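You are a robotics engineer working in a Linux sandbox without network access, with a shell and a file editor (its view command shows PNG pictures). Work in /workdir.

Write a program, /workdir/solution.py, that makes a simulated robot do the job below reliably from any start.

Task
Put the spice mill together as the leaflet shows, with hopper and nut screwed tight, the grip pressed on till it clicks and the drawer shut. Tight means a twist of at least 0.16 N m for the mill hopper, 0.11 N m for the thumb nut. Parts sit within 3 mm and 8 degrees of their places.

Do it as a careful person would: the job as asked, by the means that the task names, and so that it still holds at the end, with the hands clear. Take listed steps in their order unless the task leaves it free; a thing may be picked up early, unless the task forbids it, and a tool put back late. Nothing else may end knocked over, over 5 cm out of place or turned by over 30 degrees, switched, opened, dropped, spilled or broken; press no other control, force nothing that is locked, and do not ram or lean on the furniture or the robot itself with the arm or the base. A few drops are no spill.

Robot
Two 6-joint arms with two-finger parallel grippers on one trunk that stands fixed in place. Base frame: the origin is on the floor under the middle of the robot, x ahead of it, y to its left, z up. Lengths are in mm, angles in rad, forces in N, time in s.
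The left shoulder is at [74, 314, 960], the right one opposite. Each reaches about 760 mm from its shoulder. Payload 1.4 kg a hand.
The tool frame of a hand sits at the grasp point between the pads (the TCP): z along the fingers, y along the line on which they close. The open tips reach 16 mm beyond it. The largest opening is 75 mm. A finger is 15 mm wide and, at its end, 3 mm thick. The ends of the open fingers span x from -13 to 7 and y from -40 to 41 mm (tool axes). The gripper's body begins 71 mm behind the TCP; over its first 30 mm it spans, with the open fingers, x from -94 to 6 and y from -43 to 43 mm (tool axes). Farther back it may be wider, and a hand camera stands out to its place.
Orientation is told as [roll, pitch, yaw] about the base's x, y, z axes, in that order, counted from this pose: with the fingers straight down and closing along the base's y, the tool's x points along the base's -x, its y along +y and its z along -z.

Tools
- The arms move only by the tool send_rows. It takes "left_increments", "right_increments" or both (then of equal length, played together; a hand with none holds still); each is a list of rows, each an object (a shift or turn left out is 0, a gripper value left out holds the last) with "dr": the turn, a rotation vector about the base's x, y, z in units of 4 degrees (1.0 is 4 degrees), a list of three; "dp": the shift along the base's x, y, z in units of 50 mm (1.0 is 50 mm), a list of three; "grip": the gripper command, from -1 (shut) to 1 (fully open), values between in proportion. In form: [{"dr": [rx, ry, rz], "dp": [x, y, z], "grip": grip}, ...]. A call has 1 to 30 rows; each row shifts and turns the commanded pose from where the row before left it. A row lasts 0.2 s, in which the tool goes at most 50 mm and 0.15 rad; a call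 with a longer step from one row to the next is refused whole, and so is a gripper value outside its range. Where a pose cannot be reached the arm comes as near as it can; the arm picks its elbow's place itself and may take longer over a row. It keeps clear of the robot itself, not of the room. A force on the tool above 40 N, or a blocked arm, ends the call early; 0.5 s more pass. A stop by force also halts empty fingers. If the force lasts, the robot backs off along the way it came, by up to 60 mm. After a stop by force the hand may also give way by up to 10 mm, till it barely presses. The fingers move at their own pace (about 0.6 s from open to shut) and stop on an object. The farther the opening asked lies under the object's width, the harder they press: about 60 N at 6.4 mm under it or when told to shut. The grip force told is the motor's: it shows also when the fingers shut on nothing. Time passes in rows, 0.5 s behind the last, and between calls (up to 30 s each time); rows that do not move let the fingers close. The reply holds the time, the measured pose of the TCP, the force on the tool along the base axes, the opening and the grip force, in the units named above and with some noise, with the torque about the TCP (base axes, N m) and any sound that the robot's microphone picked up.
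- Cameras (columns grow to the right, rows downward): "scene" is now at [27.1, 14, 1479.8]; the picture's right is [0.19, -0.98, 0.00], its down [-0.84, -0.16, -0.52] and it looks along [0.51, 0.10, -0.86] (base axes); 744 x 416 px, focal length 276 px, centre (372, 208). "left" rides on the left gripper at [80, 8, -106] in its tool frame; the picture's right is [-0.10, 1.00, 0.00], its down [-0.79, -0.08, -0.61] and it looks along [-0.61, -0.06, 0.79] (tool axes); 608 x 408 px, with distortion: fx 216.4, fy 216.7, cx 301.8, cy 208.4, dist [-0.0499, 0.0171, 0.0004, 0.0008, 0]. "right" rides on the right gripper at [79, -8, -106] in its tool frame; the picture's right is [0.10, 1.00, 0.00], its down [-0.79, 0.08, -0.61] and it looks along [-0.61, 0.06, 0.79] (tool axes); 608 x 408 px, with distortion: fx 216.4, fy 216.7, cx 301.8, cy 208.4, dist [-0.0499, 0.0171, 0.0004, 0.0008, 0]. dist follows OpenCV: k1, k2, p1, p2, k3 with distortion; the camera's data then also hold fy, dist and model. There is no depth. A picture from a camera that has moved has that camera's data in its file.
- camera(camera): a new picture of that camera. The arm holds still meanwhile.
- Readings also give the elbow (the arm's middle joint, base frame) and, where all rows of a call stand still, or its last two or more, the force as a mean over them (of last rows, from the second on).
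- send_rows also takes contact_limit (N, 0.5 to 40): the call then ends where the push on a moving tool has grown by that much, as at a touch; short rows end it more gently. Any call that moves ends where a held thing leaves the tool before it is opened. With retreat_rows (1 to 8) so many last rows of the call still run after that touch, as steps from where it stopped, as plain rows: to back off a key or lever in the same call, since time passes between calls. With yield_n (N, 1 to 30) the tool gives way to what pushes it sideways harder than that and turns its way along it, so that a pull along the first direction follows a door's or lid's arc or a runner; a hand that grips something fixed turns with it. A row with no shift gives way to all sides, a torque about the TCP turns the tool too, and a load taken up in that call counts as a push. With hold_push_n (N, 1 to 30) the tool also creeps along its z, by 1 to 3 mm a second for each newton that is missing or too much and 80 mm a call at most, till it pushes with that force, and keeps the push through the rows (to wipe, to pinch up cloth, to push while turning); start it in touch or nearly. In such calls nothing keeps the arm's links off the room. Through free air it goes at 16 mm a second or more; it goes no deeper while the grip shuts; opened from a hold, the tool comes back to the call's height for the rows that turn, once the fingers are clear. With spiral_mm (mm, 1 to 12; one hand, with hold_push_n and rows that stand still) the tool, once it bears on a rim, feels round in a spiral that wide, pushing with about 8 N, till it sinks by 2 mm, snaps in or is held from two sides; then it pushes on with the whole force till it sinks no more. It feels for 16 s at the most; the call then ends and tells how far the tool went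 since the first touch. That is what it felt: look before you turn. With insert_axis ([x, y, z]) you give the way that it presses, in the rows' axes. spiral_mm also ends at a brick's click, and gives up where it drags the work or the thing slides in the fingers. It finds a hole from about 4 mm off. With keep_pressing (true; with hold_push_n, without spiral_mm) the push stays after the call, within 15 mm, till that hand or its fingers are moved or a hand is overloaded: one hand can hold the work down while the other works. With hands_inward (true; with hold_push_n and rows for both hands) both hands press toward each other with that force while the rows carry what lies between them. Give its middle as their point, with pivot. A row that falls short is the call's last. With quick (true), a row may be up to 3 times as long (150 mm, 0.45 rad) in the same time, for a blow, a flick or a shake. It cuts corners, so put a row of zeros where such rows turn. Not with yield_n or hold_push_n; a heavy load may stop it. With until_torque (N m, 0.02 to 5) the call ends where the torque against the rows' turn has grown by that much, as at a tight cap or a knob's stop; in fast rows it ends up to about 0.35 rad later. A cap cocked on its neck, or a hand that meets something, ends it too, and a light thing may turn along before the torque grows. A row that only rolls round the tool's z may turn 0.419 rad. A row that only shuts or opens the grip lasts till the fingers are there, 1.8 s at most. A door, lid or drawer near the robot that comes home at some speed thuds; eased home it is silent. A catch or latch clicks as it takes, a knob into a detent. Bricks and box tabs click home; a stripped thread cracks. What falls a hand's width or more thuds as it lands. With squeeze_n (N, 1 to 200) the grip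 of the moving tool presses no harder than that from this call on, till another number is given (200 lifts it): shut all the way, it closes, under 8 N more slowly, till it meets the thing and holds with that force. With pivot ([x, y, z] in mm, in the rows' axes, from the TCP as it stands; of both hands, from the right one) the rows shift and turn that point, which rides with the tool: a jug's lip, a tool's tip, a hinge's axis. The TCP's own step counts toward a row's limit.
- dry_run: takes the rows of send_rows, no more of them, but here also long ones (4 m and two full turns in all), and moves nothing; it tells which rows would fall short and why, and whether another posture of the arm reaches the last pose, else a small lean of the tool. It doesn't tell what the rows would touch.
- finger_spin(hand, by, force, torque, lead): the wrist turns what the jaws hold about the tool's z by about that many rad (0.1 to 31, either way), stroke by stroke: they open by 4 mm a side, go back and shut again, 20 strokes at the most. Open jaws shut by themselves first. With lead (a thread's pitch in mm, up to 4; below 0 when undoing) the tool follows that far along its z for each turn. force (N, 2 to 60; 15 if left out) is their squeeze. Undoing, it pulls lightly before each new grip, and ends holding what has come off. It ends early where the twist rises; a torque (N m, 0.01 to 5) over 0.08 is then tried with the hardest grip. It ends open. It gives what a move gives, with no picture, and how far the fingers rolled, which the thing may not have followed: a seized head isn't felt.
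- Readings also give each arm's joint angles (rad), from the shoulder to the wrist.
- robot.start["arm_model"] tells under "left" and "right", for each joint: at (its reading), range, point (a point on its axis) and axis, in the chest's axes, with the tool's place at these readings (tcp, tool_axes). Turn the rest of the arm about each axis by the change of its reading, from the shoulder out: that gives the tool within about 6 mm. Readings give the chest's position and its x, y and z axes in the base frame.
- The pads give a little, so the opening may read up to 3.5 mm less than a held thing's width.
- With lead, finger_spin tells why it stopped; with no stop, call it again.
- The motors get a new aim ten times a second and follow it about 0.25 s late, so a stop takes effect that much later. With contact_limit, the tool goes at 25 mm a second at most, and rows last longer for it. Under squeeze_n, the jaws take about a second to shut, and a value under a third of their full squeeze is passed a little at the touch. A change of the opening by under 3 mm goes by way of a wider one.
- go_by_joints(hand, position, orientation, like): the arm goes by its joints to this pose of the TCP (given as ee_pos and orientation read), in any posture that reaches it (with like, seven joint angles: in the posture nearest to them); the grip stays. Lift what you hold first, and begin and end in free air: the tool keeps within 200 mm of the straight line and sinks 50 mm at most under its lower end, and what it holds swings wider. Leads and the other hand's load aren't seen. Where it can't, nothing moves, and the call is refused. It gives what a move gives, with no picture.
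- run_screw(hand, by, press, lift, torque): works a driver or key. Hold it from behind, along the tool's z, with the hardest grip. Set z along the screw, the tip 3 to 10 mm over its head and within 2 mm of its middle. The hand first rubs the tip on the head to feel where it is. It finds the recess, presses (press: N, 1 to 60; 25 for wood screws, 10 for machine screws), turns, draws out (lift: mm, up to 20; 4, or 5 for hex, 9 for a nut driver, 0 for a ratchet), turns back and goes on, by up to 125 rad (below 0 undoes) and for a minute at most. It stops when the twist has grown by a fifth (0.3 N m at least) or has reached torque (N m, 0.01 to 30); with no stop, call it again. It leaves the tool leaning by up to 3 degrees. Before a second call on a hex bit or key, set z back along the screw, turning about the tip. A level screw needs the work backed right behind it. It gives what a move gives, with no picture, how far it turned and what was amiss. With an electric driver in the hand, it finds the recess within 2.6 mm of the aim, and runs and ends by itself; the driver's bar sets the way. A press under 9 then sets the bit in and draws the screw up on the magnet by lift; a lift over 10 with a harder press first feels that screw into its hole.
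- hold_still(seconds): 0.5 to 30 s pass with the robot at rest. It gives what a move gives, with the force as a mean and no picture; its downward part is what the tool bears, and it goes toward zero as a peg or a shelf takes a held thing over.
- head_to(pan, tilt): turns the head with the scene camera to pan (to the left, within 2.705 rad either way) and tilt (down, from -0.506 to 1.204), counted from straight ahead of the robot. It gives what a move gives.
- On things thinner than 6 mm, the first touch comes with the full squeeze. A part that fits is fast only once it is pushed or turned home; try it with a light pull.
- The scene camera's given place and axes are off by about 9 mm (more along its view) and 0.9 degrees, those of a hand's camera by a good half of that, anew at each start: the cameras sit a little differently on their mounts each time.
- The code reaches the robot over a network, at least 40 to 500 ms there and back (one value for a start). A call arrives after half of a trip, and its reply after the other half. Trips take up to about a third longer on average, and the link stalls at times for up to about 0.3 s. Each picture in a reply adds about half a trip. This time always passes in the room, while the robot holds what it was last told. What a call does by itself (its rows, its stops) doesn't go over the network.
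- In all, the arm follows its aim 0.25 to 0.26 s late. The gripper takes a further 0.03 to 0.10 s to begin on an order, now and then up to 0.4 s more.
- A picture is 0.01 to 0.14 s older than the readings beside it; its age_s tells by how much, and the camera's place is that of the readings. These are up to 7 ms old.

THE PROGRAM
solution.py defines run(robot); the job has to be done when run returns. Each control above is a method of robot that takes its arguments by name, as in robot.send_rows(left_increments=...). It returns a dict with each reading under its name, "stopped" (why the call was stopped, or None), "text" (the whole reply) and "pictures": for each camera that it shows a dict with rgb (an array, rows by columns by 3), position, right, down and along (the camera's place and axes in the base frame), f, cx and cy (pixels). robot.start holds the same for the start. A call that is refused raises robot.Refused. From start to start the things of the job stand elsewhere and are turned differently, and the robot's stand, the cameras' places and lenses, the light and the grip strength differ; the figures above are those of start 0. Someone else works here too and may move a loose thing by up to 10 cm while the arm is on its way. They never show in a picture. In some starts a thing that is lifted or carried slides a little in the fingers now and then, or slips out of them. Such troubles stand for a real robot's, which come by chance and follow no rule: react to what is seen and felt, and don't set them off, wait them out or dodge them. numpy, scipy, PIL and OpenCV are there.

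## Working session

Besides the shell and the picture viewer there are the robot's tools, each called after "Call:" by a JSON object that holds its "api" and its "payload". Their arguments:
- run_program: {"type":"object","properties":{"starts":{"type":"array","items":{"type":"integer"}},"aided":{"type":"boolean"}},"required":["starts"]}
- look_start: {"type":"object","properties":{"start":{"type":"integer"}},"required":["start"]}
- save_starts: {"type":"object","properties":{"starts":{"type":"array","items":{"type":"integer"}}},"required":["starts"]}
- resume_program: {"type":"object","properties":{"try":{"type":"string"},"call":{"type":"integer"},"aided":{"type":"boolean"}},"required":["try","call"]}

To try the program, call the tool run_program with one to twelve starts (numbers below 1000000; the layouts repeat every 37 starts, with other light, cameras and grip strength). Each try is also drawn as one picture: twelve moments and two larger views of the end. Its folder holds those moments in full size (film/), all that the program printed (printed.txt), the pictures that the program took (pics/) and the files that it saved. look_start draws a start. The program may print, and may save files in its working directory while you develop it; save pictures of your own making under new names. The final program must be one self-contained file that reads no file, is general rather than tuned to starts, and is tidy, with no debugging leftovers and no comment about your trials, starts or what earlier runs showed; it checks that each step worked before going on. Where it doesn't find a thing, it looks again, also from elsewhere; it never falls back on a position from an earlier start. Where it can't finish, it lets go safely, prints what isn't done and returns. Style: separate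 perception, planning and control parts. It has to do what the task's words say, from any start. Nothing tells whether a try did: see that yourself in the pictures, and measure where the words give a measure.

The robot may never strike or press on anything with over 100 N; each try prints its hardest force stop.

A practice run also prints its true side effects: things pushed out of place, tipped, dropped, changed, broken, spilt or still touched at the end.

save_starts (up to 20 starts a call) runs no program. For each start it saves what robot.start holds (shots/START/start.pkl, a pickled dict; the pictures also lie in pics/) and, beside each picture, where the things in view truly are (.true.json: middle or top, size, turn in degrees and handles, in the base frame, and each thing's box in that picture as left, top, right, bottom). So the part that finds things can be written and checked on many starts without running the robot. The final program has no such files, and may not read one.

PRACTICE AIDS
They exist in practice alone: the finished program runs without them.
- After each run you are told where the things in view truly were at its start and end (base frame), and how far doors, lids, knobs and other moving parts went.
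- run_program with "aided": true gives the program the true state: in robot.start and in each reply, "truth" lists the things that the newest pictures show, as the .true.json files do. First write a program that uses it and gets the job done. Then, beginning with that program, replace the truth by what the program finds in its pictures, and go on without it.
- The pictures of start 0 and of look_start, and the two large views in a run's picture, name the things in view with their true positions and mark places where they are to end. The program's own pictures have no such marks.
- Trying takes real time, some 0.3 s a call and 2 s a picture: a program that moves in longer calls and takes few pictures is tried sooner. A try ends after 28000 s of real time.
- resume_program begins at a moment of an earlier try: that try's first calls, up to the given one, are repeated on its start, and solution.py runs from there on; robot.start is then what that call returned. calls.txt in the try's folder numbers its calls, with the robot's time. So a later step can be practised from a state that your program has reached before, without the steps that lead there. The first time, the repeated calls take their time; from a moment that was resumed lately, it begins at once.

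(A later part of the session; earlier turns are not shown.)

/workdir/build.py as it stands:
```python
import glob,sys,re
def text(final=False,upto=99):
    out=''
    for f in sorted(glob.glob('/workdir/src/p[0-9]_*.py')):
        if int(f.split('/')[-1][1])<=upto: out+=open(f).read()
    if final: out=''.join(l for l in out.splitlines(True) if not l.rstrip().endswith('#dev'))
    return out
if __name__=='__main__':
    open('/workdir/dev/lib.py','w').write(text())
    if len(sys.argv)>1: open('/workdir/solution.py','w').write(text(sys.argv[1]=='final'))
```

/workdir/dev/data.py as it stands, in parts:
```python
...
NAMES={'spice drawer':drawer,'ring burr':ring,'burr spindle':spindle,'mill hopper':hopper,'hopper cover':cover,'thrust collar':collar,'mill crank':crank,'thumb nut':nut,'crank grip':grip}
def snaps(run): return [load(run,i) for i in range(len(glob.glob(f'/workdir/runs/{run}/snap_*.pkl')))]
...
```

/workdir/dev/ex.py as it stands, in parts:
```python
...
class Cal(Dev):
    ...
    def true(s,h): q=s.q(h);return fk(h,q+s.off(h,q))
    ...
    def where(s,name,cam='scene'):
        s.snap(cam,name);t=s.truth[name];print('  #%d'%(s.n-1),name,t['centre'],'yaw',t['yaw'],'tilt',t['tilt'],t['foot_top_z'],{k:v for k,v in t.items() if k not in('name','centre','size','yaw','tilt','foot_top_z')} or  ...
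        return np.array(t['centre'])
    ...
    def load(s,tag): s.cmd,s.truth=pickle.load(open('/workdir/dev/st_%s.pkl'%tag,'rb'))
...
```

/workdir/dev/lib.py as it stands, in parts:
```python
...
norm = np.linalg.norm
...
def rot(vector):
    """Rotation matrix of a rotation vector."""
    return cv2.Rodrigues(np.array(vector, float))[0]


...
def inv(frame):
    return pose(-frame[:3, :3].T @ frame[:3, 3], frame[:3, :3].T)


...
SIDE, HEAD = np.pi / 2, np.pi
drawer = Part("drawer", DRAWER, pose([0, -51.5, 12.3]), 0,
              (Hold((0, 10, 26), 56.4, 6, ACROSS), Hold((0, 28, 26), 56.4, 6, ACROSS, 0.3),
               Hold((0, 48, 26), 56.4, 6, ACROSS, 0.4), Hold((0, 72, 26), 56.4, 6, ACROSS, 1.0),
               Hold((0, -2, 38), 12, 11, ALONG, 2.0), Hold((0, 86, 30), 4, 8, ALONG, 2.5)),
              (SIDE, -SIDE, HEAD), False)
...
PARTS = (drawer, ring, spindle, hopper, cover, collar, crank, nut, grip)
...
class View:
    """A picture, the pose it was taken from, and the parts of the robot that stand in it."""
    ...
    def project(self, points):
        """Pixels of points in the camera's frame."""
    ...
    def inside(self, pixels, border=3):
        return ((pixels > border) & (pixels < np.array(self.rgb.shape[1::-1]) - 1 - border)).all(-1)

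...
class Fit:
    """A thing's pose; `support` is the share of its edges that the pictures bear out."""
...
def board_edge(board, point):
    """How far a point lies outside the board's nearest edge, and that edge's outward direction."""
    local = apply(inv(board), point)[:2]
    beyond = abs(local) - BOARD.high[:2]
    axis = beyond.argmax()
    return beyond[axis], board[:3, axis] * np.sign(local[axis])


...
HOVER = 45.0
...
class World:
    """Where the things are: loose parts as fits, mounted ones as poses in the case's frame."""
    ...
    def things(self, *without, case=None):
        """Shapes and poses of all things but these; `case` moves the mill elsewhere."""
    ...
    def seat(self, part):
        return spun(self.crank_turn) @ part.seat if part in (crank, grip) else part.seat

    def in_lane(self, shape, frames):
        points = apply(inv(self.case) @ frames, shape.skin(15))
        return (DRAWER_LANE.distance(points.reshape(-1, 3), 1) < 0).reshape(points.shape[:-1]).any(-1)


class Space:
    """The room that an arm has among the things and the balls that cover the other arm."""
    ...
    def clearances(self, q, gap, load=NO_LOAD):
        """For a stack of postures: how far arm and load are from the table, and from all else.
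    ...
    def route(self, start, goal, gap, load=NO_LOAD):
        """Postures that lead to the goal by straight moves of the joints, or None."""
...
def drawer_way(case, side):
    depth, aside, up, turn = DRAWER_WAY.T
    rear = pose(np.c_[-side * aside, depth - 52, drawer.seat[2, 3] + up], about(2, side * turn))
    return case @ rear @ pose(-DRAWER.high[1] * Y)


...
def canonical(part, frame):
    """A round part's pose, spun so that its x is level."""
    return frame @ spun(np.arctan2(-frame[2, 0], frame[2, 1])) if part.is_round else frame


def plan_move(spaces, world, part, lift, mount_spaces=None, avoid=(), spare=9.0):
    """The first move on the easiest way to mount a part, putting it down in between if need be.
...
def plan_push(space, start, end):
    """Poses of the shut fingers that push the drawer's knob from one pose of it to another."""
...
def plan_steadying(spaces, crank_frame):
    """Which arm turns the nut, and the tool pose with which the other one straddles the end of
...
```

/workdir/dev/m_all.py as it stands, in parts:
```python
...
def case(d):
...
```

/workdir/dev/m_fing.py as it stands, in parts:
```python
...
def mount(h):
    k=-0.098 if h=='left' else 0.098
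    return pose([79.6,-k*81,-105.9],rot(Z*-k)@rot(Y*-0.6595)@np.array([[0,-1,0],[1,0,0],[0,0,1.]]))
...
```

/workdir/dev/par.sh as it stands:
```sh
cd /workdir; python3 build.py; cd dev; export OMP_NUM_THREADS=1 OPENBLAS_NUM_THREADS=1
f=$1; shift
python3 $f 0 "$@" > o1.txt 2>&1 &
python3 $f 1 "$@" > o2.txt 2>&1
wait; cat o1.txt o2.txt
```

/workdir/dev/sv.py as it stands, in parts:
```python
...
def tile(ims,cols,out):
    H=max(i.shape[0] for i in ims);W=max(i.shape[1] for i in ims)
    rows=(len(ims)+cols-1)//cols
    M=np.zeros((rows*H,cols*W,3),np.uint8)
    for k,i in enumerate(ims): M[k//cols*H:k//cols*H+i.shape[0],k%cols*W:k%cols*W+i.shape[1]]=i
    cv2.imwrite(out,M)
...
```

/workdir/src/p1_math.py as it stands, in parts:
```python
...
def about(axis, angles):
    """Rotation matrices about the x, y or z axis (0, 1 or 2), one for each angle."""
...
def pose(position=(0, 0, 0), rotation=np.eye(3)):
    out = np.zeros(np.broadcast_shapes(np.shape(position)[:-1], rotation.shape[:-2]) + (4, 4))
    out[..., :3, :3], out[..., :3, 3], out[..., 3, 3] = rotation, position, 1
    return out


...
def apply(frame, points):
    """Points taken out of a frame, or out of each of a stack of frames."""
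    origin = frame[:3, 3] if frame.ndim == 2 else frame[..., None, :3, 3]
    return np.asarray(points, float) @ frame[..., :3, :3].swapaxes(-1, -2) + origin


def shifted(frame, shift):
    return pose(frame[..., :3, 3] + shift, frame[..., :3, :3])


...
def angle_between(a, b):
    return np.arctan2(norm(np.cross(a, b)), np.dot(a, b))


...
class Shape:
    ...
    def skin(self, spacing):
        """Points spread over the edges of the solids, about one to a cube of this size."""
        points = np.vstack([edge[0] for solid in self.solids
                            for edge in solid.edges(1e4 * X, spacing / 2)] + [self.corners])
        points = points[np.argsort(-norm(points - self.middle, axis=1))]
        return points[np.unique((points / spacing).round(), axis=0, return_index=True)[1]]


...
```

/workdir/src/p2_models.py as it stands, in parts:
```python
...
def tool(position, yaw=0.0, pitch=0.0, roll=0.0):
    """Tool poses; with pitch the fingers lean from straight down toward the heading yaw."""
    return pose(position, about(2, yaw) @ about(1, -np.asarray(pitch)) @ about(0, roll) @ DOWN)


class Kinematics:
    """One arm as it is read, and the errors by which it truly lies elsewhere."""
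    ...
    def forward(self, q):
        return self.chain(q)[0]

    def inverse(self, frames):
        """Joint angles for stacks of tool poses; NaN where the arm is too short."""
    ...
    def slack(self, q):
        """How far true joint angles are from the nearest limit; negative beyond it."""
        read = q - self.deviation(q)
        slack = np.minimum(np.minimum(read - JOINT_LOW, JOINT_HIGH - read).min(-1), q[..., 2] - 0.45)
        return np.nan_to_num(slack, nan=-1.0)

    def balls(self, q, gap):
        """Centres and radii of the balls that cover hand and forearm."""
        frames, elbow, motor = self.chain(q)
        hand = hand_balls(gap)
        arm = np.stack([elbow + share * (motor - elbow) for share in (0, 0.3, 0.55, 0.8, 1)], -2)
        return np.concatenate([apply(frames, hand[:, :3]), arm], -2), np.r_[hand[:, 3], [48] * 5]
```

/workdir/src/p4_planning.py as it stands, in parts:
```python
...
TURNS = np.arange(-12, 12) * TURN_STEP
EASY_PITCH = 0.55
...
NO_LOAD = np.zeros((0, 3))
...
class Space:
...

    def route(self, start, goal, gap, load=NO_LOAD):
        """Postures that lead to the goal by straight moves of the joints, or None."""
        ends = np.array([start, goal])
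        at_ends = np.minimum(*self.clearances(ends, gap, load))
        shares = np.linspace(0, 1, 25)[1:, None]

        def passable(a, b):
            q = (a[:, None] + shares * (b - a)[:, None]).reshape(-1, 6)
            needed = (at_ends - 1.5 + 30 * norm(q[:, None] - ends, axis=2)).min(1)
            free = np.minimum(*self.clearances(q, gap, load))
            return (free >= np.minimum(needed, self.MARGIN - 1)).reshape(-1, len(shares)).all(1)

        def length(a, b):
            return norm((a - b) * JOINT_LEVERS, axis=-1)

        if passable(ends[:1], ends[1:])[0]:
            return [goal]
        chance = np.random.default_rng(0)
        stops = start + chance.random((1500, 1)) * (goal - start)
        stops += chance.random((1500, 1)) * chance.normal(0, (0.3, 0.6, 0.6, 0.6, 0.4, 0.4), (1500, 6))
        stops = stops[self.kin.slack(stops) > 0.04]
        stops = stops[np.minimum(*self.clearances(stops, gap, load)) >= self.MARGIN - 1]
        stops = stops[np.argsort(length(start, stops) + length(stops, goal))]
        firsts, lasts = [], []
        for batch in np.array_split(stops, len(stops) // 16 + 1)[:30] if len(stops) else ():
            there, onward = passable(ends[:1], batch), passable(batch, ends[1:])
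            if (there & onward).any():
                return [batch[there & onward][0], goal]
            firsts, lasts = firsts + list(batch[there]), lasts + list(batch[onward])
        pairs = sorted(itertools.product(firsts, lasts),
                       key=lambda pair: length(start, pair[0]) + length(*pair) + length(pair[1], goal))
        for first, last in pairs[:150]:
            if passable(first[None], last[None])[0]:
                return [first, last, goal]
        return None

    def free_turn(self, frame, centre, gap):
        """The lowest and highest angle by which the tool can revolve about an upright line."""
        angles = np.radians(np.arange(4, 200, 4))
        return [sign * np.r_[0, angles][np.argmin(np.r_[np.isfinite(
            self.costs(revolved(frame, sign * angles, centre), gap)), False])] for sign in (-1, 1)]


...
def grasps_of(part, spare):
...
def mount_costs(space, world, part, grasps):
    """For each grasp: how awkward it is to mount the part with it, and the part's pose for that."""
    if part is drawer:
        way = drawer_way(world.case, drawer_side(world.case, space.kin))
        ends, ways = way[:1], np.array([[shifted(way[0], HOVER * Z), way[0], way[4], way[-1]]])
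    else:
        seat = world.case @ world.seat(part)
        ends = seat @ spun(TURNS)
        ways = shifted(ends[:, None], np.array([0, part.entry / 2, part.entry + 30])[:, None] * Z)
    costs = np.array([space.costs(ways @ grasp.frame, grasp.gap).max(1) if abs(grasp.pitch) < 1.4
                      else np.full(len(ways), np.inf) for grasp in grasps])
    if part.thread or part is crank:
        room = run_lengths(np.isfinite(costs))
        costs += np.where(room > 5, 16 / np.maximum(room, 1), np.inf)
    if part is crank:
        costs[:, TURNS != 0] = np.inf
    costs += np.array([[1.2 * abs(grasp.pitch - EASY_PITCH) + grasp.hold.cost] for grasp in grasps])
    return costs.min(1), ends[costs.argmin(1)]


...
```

```bash
cd /workdir; cat > dev/t_plan.py <<'E'
from data import *
import json,sys
from m_fing import mount
def layout(s):
    T={}
    for c in ['scene','left','right']:
        for t in json.load(open(f'/workdir/shots/{s}/pics/000_{c}.true.json'))['things']: T[t['name']]=t
    W=World();sp=T['burr spindle']['centre'];W.board=pose([sp[0]-90,sp[1]-160,752]);c=T['spice mill case']
    W.case=pose(np.r_[c['centre'][:2],752],about(2,np.radians(c['yaw'])))@pose([0,5,0])
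    for n,p in NAMES.items():
        t=T[n];R=about(2,np.radians(t['yaw']));c=np.array(t['centre']);a=np.radians(t['tilt'])
        if t['tilt']>70: R=R@about(0,a)
        elif a: R=rot(a*np.cross(Z,board_edge(W.board,c)[1]))@R
        F=pose(c-R@p.shape.middle,R)
        if not a: F[2,3]=t['foot_top_z'][0]
        W.loose[p]=Fit(F)
    return W
K={h:Kinematics(np.array([60.,300*s,960]),mount(h)) for h,s in(('left',1),('right',-1))}
PARK={h:K[h].inverse(tool([220,500*s,1010])) for h,s in(('left',1),('right',-1))}
OTHER={'left':'right','right':'left'}
def spaces(W,*wo): return {h:Space(K[h],W.board,W.things(*wo),K[OTHER[h]].balls(PARK[OTHER[h]],75)) for h in K}
def desc(m):
    T=m.start@m.grasp.frame
    return '%s%s(p%.0f>%.0f c%.1f)'%(m.arm[0].upper(),'' if m.mounts else '*',np.degrees(np.arctan2(-T[2,0],-T[2,2])),np.degrees(m.grasp.pitch),m.cost)
def routes(W,p,m):
    S=spaces(W)[m.arm];k=K[m.arm];a=k.inverse(shifted(m.start,HOVER*Z)@m.grasp.frame)
    r=S.route(PARK[m.arm],a,m.grasp.gap);S=spaces(W,p)[m.arm]
    b=k.inverse(shifted(m.end,(p.entry+30 if m.mounts and p is not drawer else HOVER)*Z)@m.grasp.frame)
    r2=S.route(a,b,m.grasp.hold.width,apply(inv(m.grasp.frame),p.shape.skin(15)))
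    return ''.join('X' if x is None else str(len(x)) for x in(r,r2))
if __name__=='__main__':
  L=range(37) if len(sys.argv)<3 else map(int,sys.argv[2:])
  for s in list(L)[int(sys.argv[1])::2]:
    W=layout(s);o='%2d'%s;t=time.time()
    for p in PARTS[1:]:
        if W.in_lane(p.shape,W.loose[p].frame):
            m=plan_move(spaces(W,p),W,p,HOVER) or plan_move(spaces(W,p),W,p,HOVER,spare=4.5);o+=' aside:'+p.name[:3]+(desc(m) if m else '!!!')
            if m: W.loose[p]=Fit(m.end)
    for p in PARTS:
        o+=' '+p.name[:3]+':';S=spaces(W,p);G=S
        if p is nut:
            room,h,F,sp=plan_steadying(S,W.case@W.mounted[crank]);o+='[%s %.0f]'%(h,room);G={h:sp} if h else S
        for k in range(4):
            m=plan_move(S,W,p,HOVER,G)
            if not m: m=plan_move(S,W,p,HOVER,G,spare=4.5);o+='n'
            if not m: o+='!!!';break
            o+=desc(m)+routes(W,p,m)
            if m.mounts: break
            F=m.end
            if abs(angle_between(F[:3,2],Z)-SIDE-0.2)<0.01: F=canonical(p,F);F=F@pose(rotation=about(0,-0.2*np.sign(F[2,1])))
            W.loose[p]=Fit(F)
        del W.loose[p];W.mounted[p]=W.seat(p)
        if p is drawer:
            S=spaces(W,p);c=[plan_push(S[h],drawer_way(W.case,1)[-1],W.case@drawer.seat)[0] for h in K];o+=' push%.1f/%.1f'%tuple(c)
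    print(o,'%.0fs'%(time.time()-t),flush=True)
E
time bash dev/par.sh t_plan.py 13 0 9 17
```

```text
13 dra:R(p45>45 c0.6)12 push0.1/0.1 rin:L(p30>30 c0.5)12 spi:L(p30>30 c0.1)22 hop:L(p45>45 c2.3)12 cov:L(p30>30 c0.3)12 col:L(p30>30 c0.2)12 cra:R(p45>45 c2.7)12 thu:[left 10]L(p45>45 c2.4)X2 gri:R(p30>30 c0.1)12 9s
 9 aside:griR*(p30>30 c3.1) dra:R(p-0>0 c1.2)11 pushinf/0.7 rin:L(p4>30 c1.0)12 spi:L(p30>30 c0.1)21 hop:R(p30>30 c1.5)22 cov:L(p30>30 c0.3)12 col:R(p30>30 c0.1)21 cra:R(p23>15 c2.9)11 thu:[right 13]R(p30>30 c1.7)12 gri:R(p30>30 c0.1)12 5s
 0 dra:R*(p30>30 c3.8)11L(p45>45 c0.6)22 push0.1/0.1 rin:L(p30>30 c0.6)12 spi:L(p30>30 c0.1)22 hop:L(p29>45 c2.1)12 cov:L(p30>30 c0.3)12 col:L(p30>30 c0.3)12 cra:R(p45>45 c3.1)12 thu:[left 11]L(p30>30 c1.8)22 gri:R(p45>45 c0.5)12 6s
17 aside:colL*(p30>30 c3.5) aside:griL*(p30>30 c3.3) dra:L(p30>30 c1.1)22 push0.3/0.3 rin:L(p30>30 c0.5)12 spi:L(p30>30 c0.1)22 hop:L(p30>30 c1.5)12 cov:L(p30>30 c0.3)22 col:L(p30>30 c0.1)22 cra:L*(p15>15 c7.9)21L(p30>30 c2.1)22 thu:[left 11]R*(p-30>150 c8.4)12L(p-30>60 c3.4)22 gri:L(p30>30 c0.2)12 9s
real	0m15.859s
user	0m29.679s
sys	0m0.392s
```

```bash
cd /workdir; time bash dev/par.sh t_plan.py | sed 's/p30>30 //g; s/ c\([0-9]\)/ \1/g; s/(c/(/g' | sort -n
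```

```text
 0 dra:R*(3.8)11L(p45>45 0.6)22 push0.1/0.1 rin:L(0.6)12 spi:L(0.1)22 hop:L(p29>45 2.1)12 cov:L(0.3)12 col:L(0.3)12 cra:R(p45>45 3.1)12 thu:[left 11]L(1.8)22 gri:R(p45>45 0.5)12 7s
 1 aside:thuL*(3.2) dra:R(p45>45 0.7)12 push0.1/0.2 rin:L(0.5)12 spi:L(0.1)22 hop:L(1.7)12 cov:L(0.3)12 col:L(0.1)12 cra:R*(5.5)11L(2.2)22 thu:[left 11]L(1.7)12 gri:L(0.1)22 8s
 2 aside:covR*(3.2) aside:thuL*(3.1) dra:R(p55>45 1.2)12 push0.1/0.0 rin:R(0.6)12 spi:L(p45>45 0.5)X2 hop:R(p45>45 2.5)22 cov:R(0.3)22 col:L(p45>45 0.5)12 cra:R*(p15>15 7.3)11R(p45>45 2.7)12 thu:[left 5]n!!! gri:R(0.1)12 8s
 3 dra:R(4.9)12 push0.7/0.7 rin:L(0.7)12 spi:L(0.1)22 hop:L(1.6)22 cov:L(0.3)12 col:R(0.1)22 cra:L(1.7)22 thu:[left 12]L(p45>45 2.0)22 gri:L(0.1)22 8s
 4 dra:R*(3.9)11L(p45>45 0.6)22 push0.1/0.1 rin:L(0.5)12 spi:L(0.1)22 hop:L(p45>45 2.2)12 cov:R(0.3)22 col:L(0.1)11 cra:R(p45>45 2.6)12 thu:[left 10]R*(5.5)12L(2.2)X2 gri:R(0.1)12 11s
 5 dra:R(2.6)12 push0.0/0.1 rin:L(0.5)12 spi:L(0.1)22 hop:L(p45>45 2.5)12 cov:L(0.3)12 col:L(0.1)12 cra:R*(6.1)11L(p45>45 2.6)22 thu:[left 9]R*(5.6)11L(p45>45 2.4)22 gri:L(p45>45 0.5)22 8s
 6 dra:R(p45>45 0.6)12 push0.1/0.1 rin:L(0.5)11 spi:L(0.1)22 hop:L(p45>45 2.2)12 cov:L(0.3)12 col:L(p-3>30 0.7)12 cra:R*(6.0)11L(p45>45 2.5)22 thu:[left 9]R*(5.6)11L(p45>45 2.4)22 gri:R(p45>45 0.5)12 8s
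 7 aside:craR*(3.1) dra:R(p22>30 5.2)12 push0.1/0.1 rin:L(0.6)12 spi:L(0.1)22 hop:L(p45>45 2.3)12 cov:L(p10>30 0.7)12 col:L(p-13>30 0.7)12 cra:R*(5.5)21L(p45>45 2.3)12 thu:[left 10]R*(5.7)11L(2.2)22 gri:R(0.1)12 10s
 8 aside:rinR*(3.2) dra:R*(5.6)11R(p45>45 0.5)12 push0.1/0.1 rin:R(0.5)22 spi:L(0.1)22 hop:L(p45>45 2.8)12 cov:L(p45>45 0.7)12 col:R(0.2)22 cra:R*(7.2)12R(p45>45 3.0)12 thu:[left 9]L(p45>45 2.7)X2 gri:R(0.1)12 12s
 9 aside:griR*(3.1) dra:R(p-0>0 1.2)11 pushinf/0.7 rin:L(p4>30 1.0)12 spi:L(0.1)21 hop:R(1.5)22 cov:L(0.3)12 col:R(0.1)21 cra:R(p23>15 2.9)11 thu:[right 13]R(1.7)12 gri:R(0.1)12 5s
10 dra:R(p45>45 0.6)1X push0.1/0.1 rin:L(0.5)12 spi:L(0.1)22 hop:R(p45>45 2.2)22 cov:R(0.3)22 col:L(0.2)11 cra:R(2.2)12 thu:[left 9]R*(5.7)11L(p45>45 2.6)X2 gri:R(p33>-45 2.0)12 8s
11 dra:R*(p24>15 9.7)11R(4.9)11 pushinf/0.7 rin:L(0.5)12 spi:L(0.1)21 hop:L(1.8)12 cov:L(0.3)12 col:L(0.1)12 cra:n!!! thu:[right 10]R(p45>45 2.2)12 gri:L(0.1)22 10s
12 dra:L*(3.8)21R(p45>45 0.7)12 push0.1/0.1 rin:L(0.5)12 spi:L(0.1)22 hop:L(p45>45 2.4)12 cov:L(p15>30 0.6)12 col:R(0.1)22 cra:R*(p39>30 5.9)12L(p45>45 2.2)22 thu:[left 10]L(2.2)22 gri:R(0.1)12 9s
13 dra:R(p45>45 0.6)12 push0.1/0.1 rin:L(0.5)12 spi:L(0.1)22 hop:L(p45>45 2.3)12 cov:L(0.3)12 col:L(0.2)12 cra:R(p45>45 2.7)12 thu:[left 10]L(p45>45 2.4)X2 gri:R(0.1)12 6s
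14 dra:R(5.1)12 push0.1/0.1 rin:L(0.6)11 spi:L(0.1)22 hop:L(p45>45 2.7)12 cov:L(p45>45 0.7)12 col:L(p-30>60 1.5)12 cra:R(p45>45 2.8)12 thu:[left 9]L(p45>45 2.6)22 gri:R(p33>-45 2.2)12 5s
15 dra:R(2.5)12 push0.1/0.1 rin:L(0.5)12 spi:L(0.1)22 hop:L(p45>45 2.4)12 cov:L(0.3)12 col:L(0.1)12 cra:R*(5.7)11L(p45>45 2.5)22 thu:[left 9]R*(5.7)11L(p45>45 2.4)22 gri:R(p33>-45 2.2)12 8s
16 aside:craR*(3.1) dra:L(p45>45 0.6)22 push0.1/0.1 rin:L(p0>30 1.0)12 spi:L(0.1)22 hop:L(p28>45 2.1)12 cov:L(0.3)12 col:L(0.1)12 cra:L(2.3)12 thu:[left 11]L(p45>45 2.8)22 gri:R(p45>45 0.5)12 8s
17 aside:colL*(3.5) aside:griL*(3.3) dra:L(1.1)22 push0.3/0.3 rin:L(0.5)12 spi:L(0.1)22 hop:L(1.5)12 cov:L(0.3)22 col:L(0.1)22 cra:L*(p15>15 7.9)21L(2.1)22 thu:[left 11]R*(p-30>150 8.4)12L(p-30>60 3.4)22 gri:L(0.2)12 11s
18 dra:R(p45>45 0.6)22 push0.1/0.1 rin:L(p12>30 0.9)12 spi:L(0.1)22 hop:L(p45>45 2.2)12 cov:R(0.3)22 col:L(0.3)11 cra:R*(5.6)11L(p45>45 2.2)22 thu:[left 10]L(p45>45 2.4)22 gri:R(0.1)12 9s
19 aside:griR*(3.4) dra:L(p15>15 5.5)12 push0.8/0.5 rin:L(0.5)22 spi:L(0.1)22 hop:L(1.7)22 cov:L(p14>30 0.5)12 col:L(0.4)12 cra:L(p-0>0 3.2)21 thu:[left 12]L(1.5)22 gri:L(0.4)X2 7s
20 aside:griL*(3.1) dra:R(p25>30 5.2)12 push0.1/0.1 rin:L(0.5)12 spi:L(0.1)22 hop:L(p43>60 2.8)12 cov:R(0.4)22 col:R(0.2)12 cra:R*(p15>15 6.9)11R(p45>45 2.7)12 thu:[left 9]R*(5.8)11L(p45>45 2.6)X2 gri:R(0.1)12 10s
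21 aside:thuR*(3.1) dra:R(2.9)12 push0.0/0.1 rin:L(0.6)12 spi:L(0.1)22 hop:L(p45>45 2.1)12 cov:L(0.3)12 col:L(0.1)12 cra:R*(p40>30 6.2)11L(p45>45 2.5)22 thu:[left 10]L(2.0)22 gri:R(p45>45 0.5)12 7s
22 dra:L(1.1)22 push0.3/0.3 rin:L(0.5)12 spi:L(0.1)22 hop:L(p22>45 2.2)12 cov:L(0.3)12 col:R(0.1)22 cra:R*(5.2)12L(1.7)22 thu:[left 12]L(p45>45 2.2)22 gri:R(0.1)12 9s
23 dra:R(p45>45 0.8)12 push0.1/0.2 rin:L(0.5)12 spi:L(0.1)22 hop:L(1.7)12 cov:L(0.3)12 col:L(0.3)12 cra:R*(5.7)11L(2.2)22 thu:[left 11]R*(p30>120 6.8)11L(p-30>60 3.3)22 gri:L(0.1)22 7s
24 aside:thuL*(3.1) dra:R(5.0)12 push0.1/0.1 rin:L(0.5)12 spi:L(0.1)22 hop:L(p45>45 2.2)12 cov:L(0.3)12 col:L(p38>75 1.1)12 cra:nR*(6.7)11L(p45>45 2.5)22 thu:[left 9]L(p45>45 2.4)12 gri:R(p45>45 0.5)12 7s
25 aside:colL*(3.1) dra:R*(p45>45 6.4)12L(p45>45 1.0)12 push0.0/0.0 rin:L(p45>45 0.9)12 spi:L(p45>45 0.5)22 hop:L(p39>60 3.3)12 cov:R(p45>45 0.7)22 col:L(p45>45 0.5)12 cra:n!!! thu:[left 4]n!!! gri:R(p45>45 0.5)12 8s
26 aside:griR*(3.1) dra:R(4.9)12 push0.3/0.3 rin:L(0.7)12 spi:L(0.1)22 hop:L(1.7)12 cov:L(p13>30 0.6)12 col:L(0.1)12 cra:R(p45>45 2.9)12 thu:[left 11]L(1.6)22 gri:L(0.3)12 5s
27 aside:griR*(3.2) dra:R(p27>30 5.2)12 push0.1/0.1 rin:L(0.5)12 spi:L(0.1)22 hop:L(1.8)12 cov:L(0.3)12 col:L(0.1)12 cra:R*(5.3)11L(2.1)22 thu:[left 11]L(p45>45 2.4)X2 gri:L(0.1)12 8s
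28 dra:R(p45>45 0.9)12 push0.1/0.2 rin:L(0.5)12 spi:L(0.1)22 hop:L(p16>30 2.0)12 cov:L(0.3)12 col:L(0.1)12 cra:L(p45>45 2.2)22 thu:[left 11]L(p45>45 2.2)22 gri:L(0.1)22 7s
29 dra:R(4.9)12 push0.5/0.3 rin:L(0.5)12 spi:L(0.1)22 hop:L(1.7)12 cov:L(0.5)22 col:L(0.3)12 cra:R(p45>45 3.3)12 thu:[left 11]L(1.7)22 gri:L(0.1)22 6s
30 aside:covR*(3.5) dra:R(p45>45 0.6)12 push0.1/0.1 rin:L(0.5)12 spi:L(0.1)22 hop:L(p45>45 2.2)12 cov:L(0.3)22 col:L(0.1)12 cra:R*(5.7)11L(p45>45 2.5)22 thu:[left 9]L(p45>45 2.4)22 gri:R(p45>45 0.5)12 7s
31 dra:R(4.9)12 push0.0/0.1 rin:L(0.5)12 spi:L(0.1)22 hop:L(p45>45 2.1)12 cov:L(0.3)12 col:L(p-30>60 1.6)12 cra:R(p50>60 4.6)12 thu:[left 10]R*(p30>-60 6.9)11L(p-30>60 3.6)22 gri:R(p45>45 0.5)12 6s
32 aside:colL*(3.2) aside:thuL*(3.1) dra:R(2.3)12 push0.1/0.1 rin:L(0.5)12 spi:L(0.4)22 hop:L(p45>45 2.8)12 cov:L(p45>45 0.7)12 col:L(p45>45 0.5)12 cra:n!!! thu:[left 8]L(p45>45 2.9)12 gri:R(p45>45 0.5)12 7s
33 aside:colL*(3.1) aside:griL*(3.1) dra:R(p38>30 1.6)1X push0.3/0.3 rin:L(0.5)12 spi:L(0.1)22 hop:R(1.8)22 cov:R(0.3)21 col:R(0.1)22 cra:R(p-25>15 5.3)12 thu:[left 8]R*(5.6)11L(p45>45 2.4)X2 gri:R(0.2)12 9s
34 aside:covL*(3.6) dra:L(1.1)22 push0.3/0.3 rin:L(0.5)12 spi:L(0.1)22 hop:L(1.8)12 cov:L(0.4)12 col:L(0.1)12 cra:R(p45>45 3.1)12 thu:[left 12]R*(4.9)11L(1.7)22 gri:R(0.1)12 9s
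35 aside:covR*(3.1) dra:L(1.1)2X push0.3/0.3 rin:L(p8>30 0.9)12 spi:L(0.1)22 hop:L(1.8)12 cov:R(0.3)22 col:L(p29>75 1.3)12 cra:R(2.7)12 thu:[left 11]L(1.8)22 gri:R(0.1)12 8s
36 aside:covR*(3.1) dra:L(p45>45 0.6)22 push0.1/0.1 rin:L(0.5)11 spi:L(0.1)22 hop:L(p45>45 2.7)12 cov:R(0.4)22 col:L(0.3)12 cra:R*(p19>30 7.2)12R(p45>45 3.1)13 thu:[left 9]L(p45>45 2.6)22 gri:R(0.1)12 9s
real	2m35.640s
user	4m53.142s
sys	0m0.574s
```

```bash
cd /workdir/dev; cat > t_r.py <<'E'
from t_plan import *
def dbg(s,p):
    W=layout(s)
    for q in PARTS[:PARTS.index(p)]: del W.loose[q];W.mounted[q]=q.seat
    S=spaces(W,p);G=S
    if p is nut: room,h,F,sp=plan_steadying(S,W.case@W.mounted[crank]);G={h:sp}
    m=plan_move(S,W,p,HOVER,G);k=K[m.arm];print(s,p.name,desc(m))
    A=shifted(m.start,HOVER*Z)@m.grasp.frame;B=shifted(m.end,(p.entry+30 if m.mounts and p is not drawer else HOVER)*Z)@m.grasp.frame
    for F,load in((A,NO_LOAD),(B,apply(inv(m.grasp.frame),p.shape.skin(15)))):
        q=k.inverse(shifted(F,np.arange(0,160,20)[:,None]*Z));print(F[:3,3],q[0],k.slack(q));print(np.array(S[m.arm].clearances(np.nan_to_num(q),m.grasp.gap,load)))
dbg(13,nut);dbg(2,spindle);dbg(10,drawer);dbg(35,drawer)
E
OMP_NUM_THREADS=1 python3 t_r.py
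```

```text
13 thumb nut L(p45>45 c2.4)
[ 485.56 -126.73  814.78] [-0.86  1.    1.15  0.3   0.39  0.42] [0.65 0.62 0.58 0.54 0.48 0.41 0.33 0.21]
[[  inf   inf   inf   inf   inf   inf   inf   inf]
 [22.   22.   21.33 21.14 22.   22.   22.   22.  ]]
[470.11  37.74 981.78] [-0.47  0.36  1.53  0.55 -0.39 -0.43] [0.98 0.9  0.82 0.74 0.65 0.55 0.39 0.19]
[[inf inf inf inf inf inf inf inf]
 [22. 22. 22. 22. 22. 22. 22. 22.]]
2 spindle L(p45>45 c0.5)
[551.53  85.37 875.83] [-0.39  0.59  1.63  0.13 -0.08 -0.08] [1.13 1.1  1.05 1.   0.94 0.87 0.79 0.71]
[[inf inf inf inf inf inf inf inf]
 [22. 22. 22. 22. 22. 22. 22. 22.]]
[513.96 -73.95 955.13] [-0.68  0.74  1.07  0.55 -0.07 -0.07] [ 0.57  0.48  0.38  0.24  0.03 -1.   -1.   -1.  ]
[[inf inf inf inf inf inf inf inf]
 [22. 22. 22. 22. 22. 22. 22. 22.]]
10 drawer R(p45>45 c0.6)
[ 404.14 -214.72  827.24] [ 0.42  0.2   2.41 -0.07 -0.55 -0.65] [0.64 0.67 0.71 0.76 0.81 0.86 0.92 0.99]
[[inf inf inf inf inf inf inf inf]
 [22. 22. 22. 22. 22. 22. 22. 22.]]
[326.94 -49.91 838.54] [ 0.91  0.19  2.38 -0.06 -0.5  -0.58] [0.68 0.71 0.75 0.8  0.85 0.91 0.97 0.99]
[[  inf   inf   inf   inf   inf   inf   inf   inf]
 [ 3.23  3.23 20.1  22.   22.   22.   22.   22.  ]]
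35 drawer L(p30>30 c1.1)
[312.3  -64.86 828.2 ] [-0.94  0.51  1.85  0.28 -0.14 -0.25] [1.21 1.19 1.12 1.05 0.97 0.9  0.82 0.74]
[[inf inf inf inf inf inf inf inf]
 [22. 22. 22. 22. 22. 22. 22. 22.]]
[294.17  70.7  839.5 ] [-0.86  0.14  2.3   0.28  0.33  0.62] [0.76 0.8  0.85 0.9  0.91 0.83 0.75 0.67]
[[ inf  inf  inf  inf  inf  inf  inf  inf]
 [3.23 3.23 8.02 8.02 8.02 8.02 8.02 8.02]]
```

```bash
cd /workdir; python3 - <<'E'
f='src/p4_planning.py'
s=open(f).read()
a=s.index('    def route(');b=s.index('    def free_turn(')
s=s[:a]+'''    def route(self, start, goal, gap, load=NO_LOAD):
        """Postures that lead to the goal by straight moves of the joints, or None."""
        ends = np.array([start, goal])
        at_ends = np.minimum(*self.clearances(ends, gap, load)) - 1.5
        shares = np.linspace(0, 1, 31)[1:, None]

        def legs(a, b):
            """Length of each leg and how much too close it comes to anything."""
            q = (a[:, None] + shares * (b - a)[:, None]).reshape(-1, 6)
            free, away = np.minimum(*self.clearances(q, gap, load)), norm(q[:, None] - ends, axis=2)
            wanted, least = (np.minimum((at_ends + growth * away).min(1), most)
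                             for growth, most in ((40, self.MARGIN - 1), (5, 9)))
            lack = np.where(free < least, np.inf, np.maximum(wanted - free, 0))
            return norm((a - b) * JOINT_LEVERS, axis=-1) + 50 * lack.reshape(-1, len(shares)).max(1)

        direct = norm((start - goal) * JOINT_LEVERS)
        routes = [(legs(ends[:1], ends[1:])[0], [goal])]
        if routes[0][0] > direct + 50:
            stops = self.stops_between(ends, gap, load)
            there, onward = legs(ends[:1], stops), legs(stops, ends[1:])
            routes.append(((there + onward).min() + 50, [stops[(there + onward).argmin()], goal]))
            if min(cost for cost, _ in routes) > direct + 300:
                firsts, lasts = (np.argsort(costs + 2 * (1050 - self.kin.forward(stops)[:, 2, 3]).clip(0))[:12]
                                 for costs in (there, onward))
                a, b = np.array(list(itertools.product(firsts, lasts))).T
                costs = there[a] + legs(stops[a], stops[b]) + onward[b] + 100
                routes.append((costs.min(), [stops[a[costs.argmin()]], stops[b[costs.argmin()]], goal]))
        cost, postures = min(routes, key=lambda route: route[0])
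        return postures if np.isfinite(cost) else None

    def stops_between(self, ends, gap, load):
        """Postures in free air to go by: above both ends, and strewn along the way."""
        above = shifted(self.kin.forward(ends), np.array([25, 50, 80, 120, 170])[:, None, None] * Z)
        chance = np.random.default_rng(0)
        strewn = ends[0] + chance.uniform(-0.2, 1.2, (600, 1)).clip(0, 1) * (ends[1] - ends[0])
        strewn += chance.random((600, 1)) * chance.normal((0, -0.4, 0, 0, 0, 0), (0.2, 0.4, 0.4, 0.4, 0.3, 0.3),
                                                          (600, 6))
        above, strewn = (q[self.kin.slack(q) > 0.04] for q in (self.kin.inverse(above).reshape(-1, 6), strewn))
        return np.vstack([above, strewn[np.minimum(*self.clearances(strewn, gap, load)) > 15][:90]])

'''+s[b:]
s=s.replace('''    costs += np.array([[1.2 * abs(grasp.pitch - EASY_PITCH) + grasp.hold.cost] for grasp in grasps])''','''    costs += np.array([[1.2 * abs(grasp.pitch - EASY_PITCH) + grasp.hold.cost * (1 + grasp.hold.cost)]
                       for grasp in grasps])''')
s+='''

def plan_crank_turn(spaces, world):
    """The crank's direction: as on the leaflet, or the nearest in which the arms can work."""
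    ratings = {}
    for turn in sorted(TURNS[::2], key=abs):
        trial = copy.copy(world)
        trial.crank_turn = turn
        frame = world.case @ trial.seat(crank)
        mount = min(mount_costs(space, trial, crank, grasps_of(crank, 9))[0].min() for space in spaces.values())
        beside = {arm: Space(space.kin, space.board, space.things + [(CRANK, frame)], space.other_arm)
                  for arm, space in spaces.items()}
        ratings[turn] = min(plan_steadying(beside, frame)[0] - 7, 4 - mount) if mount < np.inf else -np.inf
        if ratings[turn] > 0:
            break
    return max(ratings, key=ratings.get)
'''
open(f,'w').write(s)
f='dev/t_plan.py'
s=open(f).read()
s=s.replace("        if p is nut:\n","        if p is crank: W.crank_turn=plan_crank_turn(S,W);o+='<%.0f>'%np.degrees(W.crank_turn)\n        if p is nut:\n")
s=s.replace("    print(o,'%.0fs'","    print(o if '!' in o or 'X' in o or '<0>' not in o or len(sys.argv)>2 else o[:o.index('push')],'%.0fs'")
open(f,'w').write(s)
E
time bash dev/par.sh t_plan.py | sed 's/p30>30 //g; s/ c\([0-9]\)/ \1/g; s/(c/(/g' | sort -n
```

```text
 0 dra:R*(3.8)11L(p45>45 0.6)22  8s
 1 aside:thuL*(3.2) dra:R(p45>45 0.7)12  7s
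 2 aside:covR*(3.2) aside:thuL*(3.1) dra:R(p55>45 1.2)13 push0.1/0.0 rin:R(0.6)12 spi:L(p45>45 0.5)22 hop:R(p45>45 2.5)22 cov:R(0.3)22 col:L(p45>45 0.5)12 cra:<-150>R*(p-0>0 8.0)11L(p45>45 3.2)22 thu:[right 8]R(2.6)12 gri:R(0.1)12 12s
 3 dra:R(8.9)13  9s
 4 dra:R*(3.9)11L(p45>45 0.6)22  10s
 5 dra:R(2.6)12  8s
 6 dra:R(p45>45 0.6)12  8s
 7 aside:craR*(3.1) dra:R*(p36>30 4.4)12L(p45>45 0.6)22  13s
 8 aside:rinR*(3.2) dra:R*(5.6)11R(p45>45 0.5)13  11s
 9 aside:griR*(3.1) dra:R(p-0>0 1.2)11  5s
10 dra:R(p45>45 0.6)13  8s
11 dra:R*(p24>15 13.7)11R(8.9)11 pushinf/0.7 rin:L(0.5)12 spi:L(0.1)21 hop:L(1.8)12 cov:L(0.3)12 col:L(0.1)12 cra:<0>n!!! thu:[right 10]R(p45>45 2.2)12 gri:L(0.1)22 9s
12 dra:L*(3.8)21R(p45>45 0.7)12  10s
13 dra:R(p45>45 0.6)12  7s
14 dra:R*(3.8)11L(p45>45 0.6)22  7s
15 dra:R(2.5)12  9s
16 aside:craR*(3.1) dra:L(p45>45 0.6)23  7s
17 aside:colL*(3.5) aside:griL*(3.3) dra:L(1.1)22  10s
18 dra:R(p45>45 0.6)23  8s
19 aside:griR*(3.4) dra:L(p15>15 9.5)13  8s
20 aside:griL*(3.1) dra:R*(p37>30 4.3)11L(p45>45 0.6)22  10s
21 aside:thuR*(3.1) dra:R(2.9)12  7s
22 dra:L(1.1)23  9s
23 dra:R(p45>45 0.8)12  7s
24 aside:thuL*(3.1) dra:R*(3.8)11L(p45>45 0.6)22  10s
25 aside:colL*(3.1) dra:R*(p45>45 6.4)12L(p45>45 1.0)12 push0.0/0.0 rin:L(p45>45 0.9)12 spi:L(p45>45 0.5)22 hop:L(p39>60 3.3)12 cov:R(p45>45 0.7)22 col:L(p45>45 0.5)12 cra:<-150>n!!! thu:[right 5]n!!! gri:R(p45>45 0.7)12 13s
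26 aside:griR*(3.1) dra:L*(p15>15 4.5)21L(1.0)22  8s
27 aside:griR*(3.2) dra:R*(p39>30 4.3)12L(p45>45 0.6)22  9s
28 dra:R(p45>45 0.9)12  6s
29 dra:L*(p15>15 4.6)12L(1.0)22  9s
30 aside:covR*(3.5) dra:R(p45>45 0.6)12  7s
31 dra:R*(7.7)11L(p45>45 0.5)22  8s
32 aside:colL*(3.2) aside:thuL*(3.1) dra:R(2.3)12 push0.1/0.1 rin:L(0.5)12 spi:L(0.4)22 hop:L(p45>45 2.8)12 cov:L(p45>45 0.7)12 col:L(p45>45 0.5)12 cra:<0>n!!! thu:[left 8]L(p45>45 2.9)12 gri:R(p45>45 0.5)12 7s
33 aside:colL*(3.1) aside:griL*(3.1) dra:R(p38>30 1.6)13  9s
34 aside:covL*(3.6) dra:L(1.1)22  7s
35 aside:covR*(3.1) dra:L(1.1)22  7s
36 aside:covR*(3.1) dra:L(p45>45 0.6)22  7s
real	2m40.363s
user	5m5.819s
sys	0m6.213s
```

```bash
cd /workdir; ls runs/025_start39/film runs/009_start3 runs/009_start3/film; python3 -c "
from PIL import Image
import glob
for f in sorted(glob.glob('runs/025_start39/film/*'))[:3]+['runs/025_start39/film.png']: print(f,Image.open(f).size)"
```

```text
runs/009_start3:
calls.txt
film
film.png
pics
printed.txt
snap_000.pkl
snap_001.pkl
snap_002.pkl
snap_003.pkl
snap_004.pkl
snap_005.pkl
snap_006.pkl
snap_007.pkl
snap_008.pkl
snap_009.pkl
snap_010.pkl
snap_011.pkl
snap_012.pkl
snap_013.pkl
snap_014.pkl
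snap_015.pkl
snap_016.pkl
snap_017.pkl
snap_018.pkl
snap_019.pkl
snap_020.pkl
snap_021.pkl
snap_022.pkl
snap_023.pkl
snap_024.pkl
snap_025.pkl
snap_026.pkl
snap_027.pkl
snap_028.pkl
snap_029.pkl
snap_030.pkl
snap_031.pkl
snap_032.pkl
snap_033.pkl
snap_034.pkl
snap_035.pkl
snap_036.pkl
snap_037.pkl
snap_038.pkl
snap_039.pkl
snap_040.pkl
snap_041.pkl
snap_042.pkl
snap_043.pkl
snap_044.pkl
snap_045.pkl
snap_046.pkl
snap_047.pkl
snap_048.pkl
snap_049.pkl
snap_050.pkl
snap_051.pkl
snap_052.pkl
solution.py

runs/009_start3/film:
00_0s.png
01_6s.png
02_16s.png
03_40s.png
04_53s.png
05_66s.png
06_81s.png
07_99s.png
08_112s.png
09_137s.png
10_156s.png
11_174s.png

runs/025_start39/film:
00_0s.png
01_12s.png
02_17s.png
03_28s.png
04_36s.png
05_48s.png
06_56s.png
07_67s.png
08_72s.png
09_87s.png
10_97s.png
11_105s.png
runs/025_start39/film/00_0s.png (640, 400)
runs/025_start39/film/01_12s.png (640, 400)
runs/025_start39/film/02_17s.png (640, 400)
runs/025_start39/film.png (1280, 1000)
```

View /workdir/runs/009_start3/film.png

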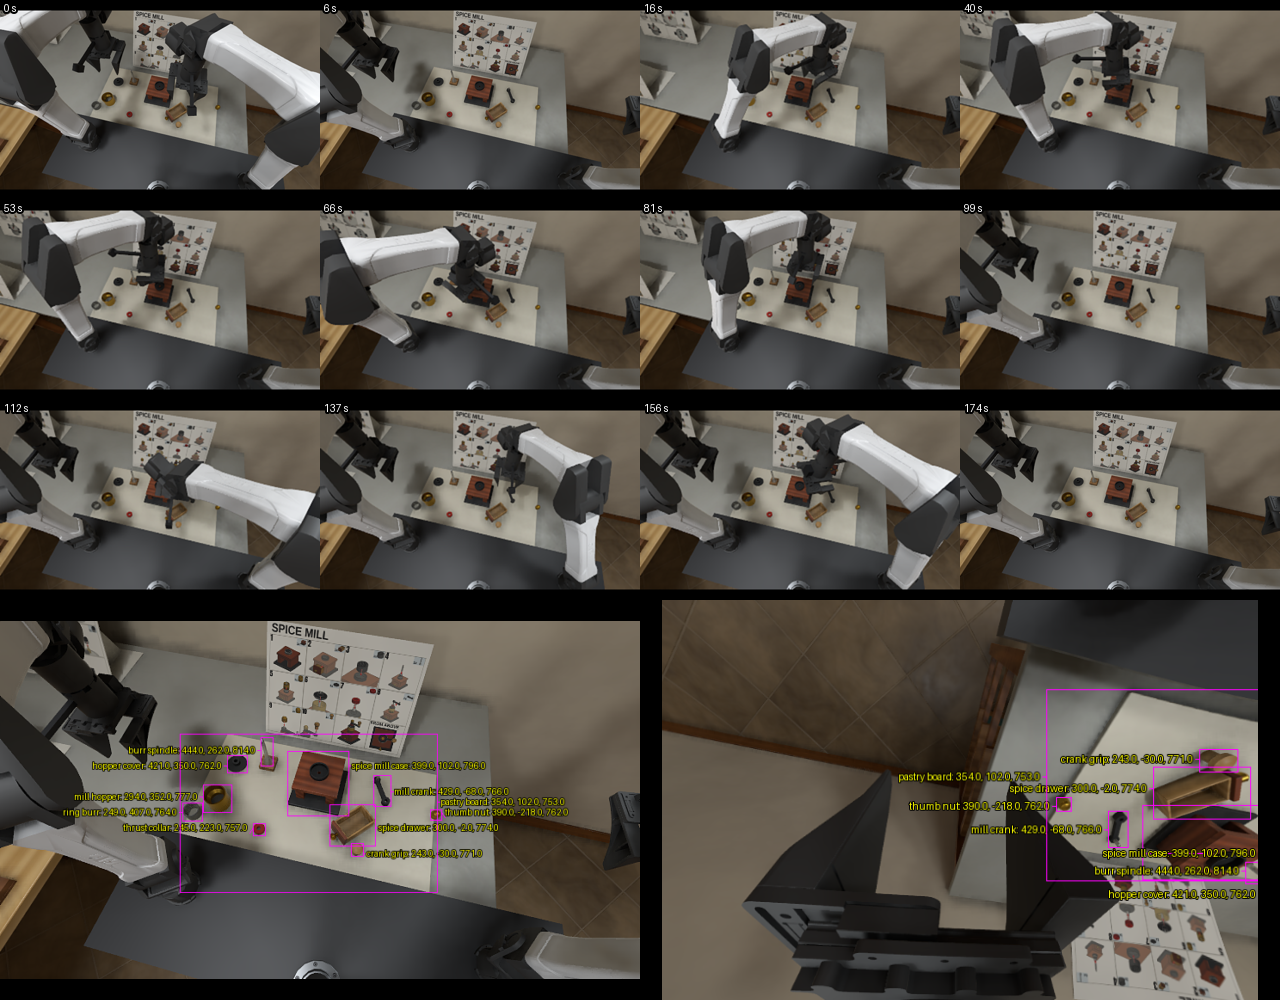

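```bash
cd /workdir/dev; cat > t_x.py <<'E'
from data import *
ims=[]
for run,i in (('009_start3',0),('025_start54',0)):
    d=load(run,i);v=View(d['pic']);im=(255*(v.rgb[:,:,::-1]/255)**0.6).astype(np.uint8);im=cv2.resize(im,None,fx=1.3,fy=1.3)
    for z,c in((893,(0,255,0)),):
        P=[[x,y,z] for x in(60,100,130,160) for y in range(-450,451,50)]
        for u in v.project(apply(inv(v.frame),P))*1.3: cv2.circle(im,tuple(u.astype(int)),1,c,-1)
    ims.append(im[230:])
S=snaps('009_start3');B=[]
for k,d in enumerate(S):
    if d['cam']!='scene':
        v=View(d['pic']);p=apply(inv(v.frame),[[120,y,890] for y in range(-400,401,100)]);n=(v.inside(v.project(p))&(p[:,2]>0)&(norm(p[:,:2],axis=1)<2*p[:,2])).sum()
        if n: B.append((n,k,v.frame[:3,3]))
print(sorted(B,key=lambda b:-b[0])[:8])
for n,k,_ in sorted(B,key=lambda b:-b[0])[:2]:
    v=View(S[k]['pic']);im=(255*(v.rgb[:,:,::-1]/255)**0.6).astype(np.uint8)
    p=apply(inv(v.frame),[[x,y,893] for x in(100,130) for y in range(-450,451,50)])
    for u in v.project(p[p[:,2]>0]): cv2.circle(im,tuple(u.clip(-999,9999).astype(int)),2,(0,255,0),-1)
    ims.append(im)
tile(ims,2,'../v/a.png')
E
python3 t_x.py
```

```text
[(np.int64(8), 3, array([ 333.6,  241. , 1027. ])), (np.int64(8), 19, array([ 360.3,  286.8, 1011.6])), (np.int64(7), 10, array([ 332.5,  206.7, 1016.9])), (np.int64(7), 12, array([ 348.1,  246.6, 1069.7])), (np.int64(7), 13, array([ 352.2,  246.6, 1071.3])), (np.int64(7), 14, array([ 353.8,  251.1, 1070.1])), (np.int64(7), 16, array([ 348.1,  246.6, 1070. ])), (np.int64(7), 52, array([ 402.2,  -33.5, 1084. ]))]
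```

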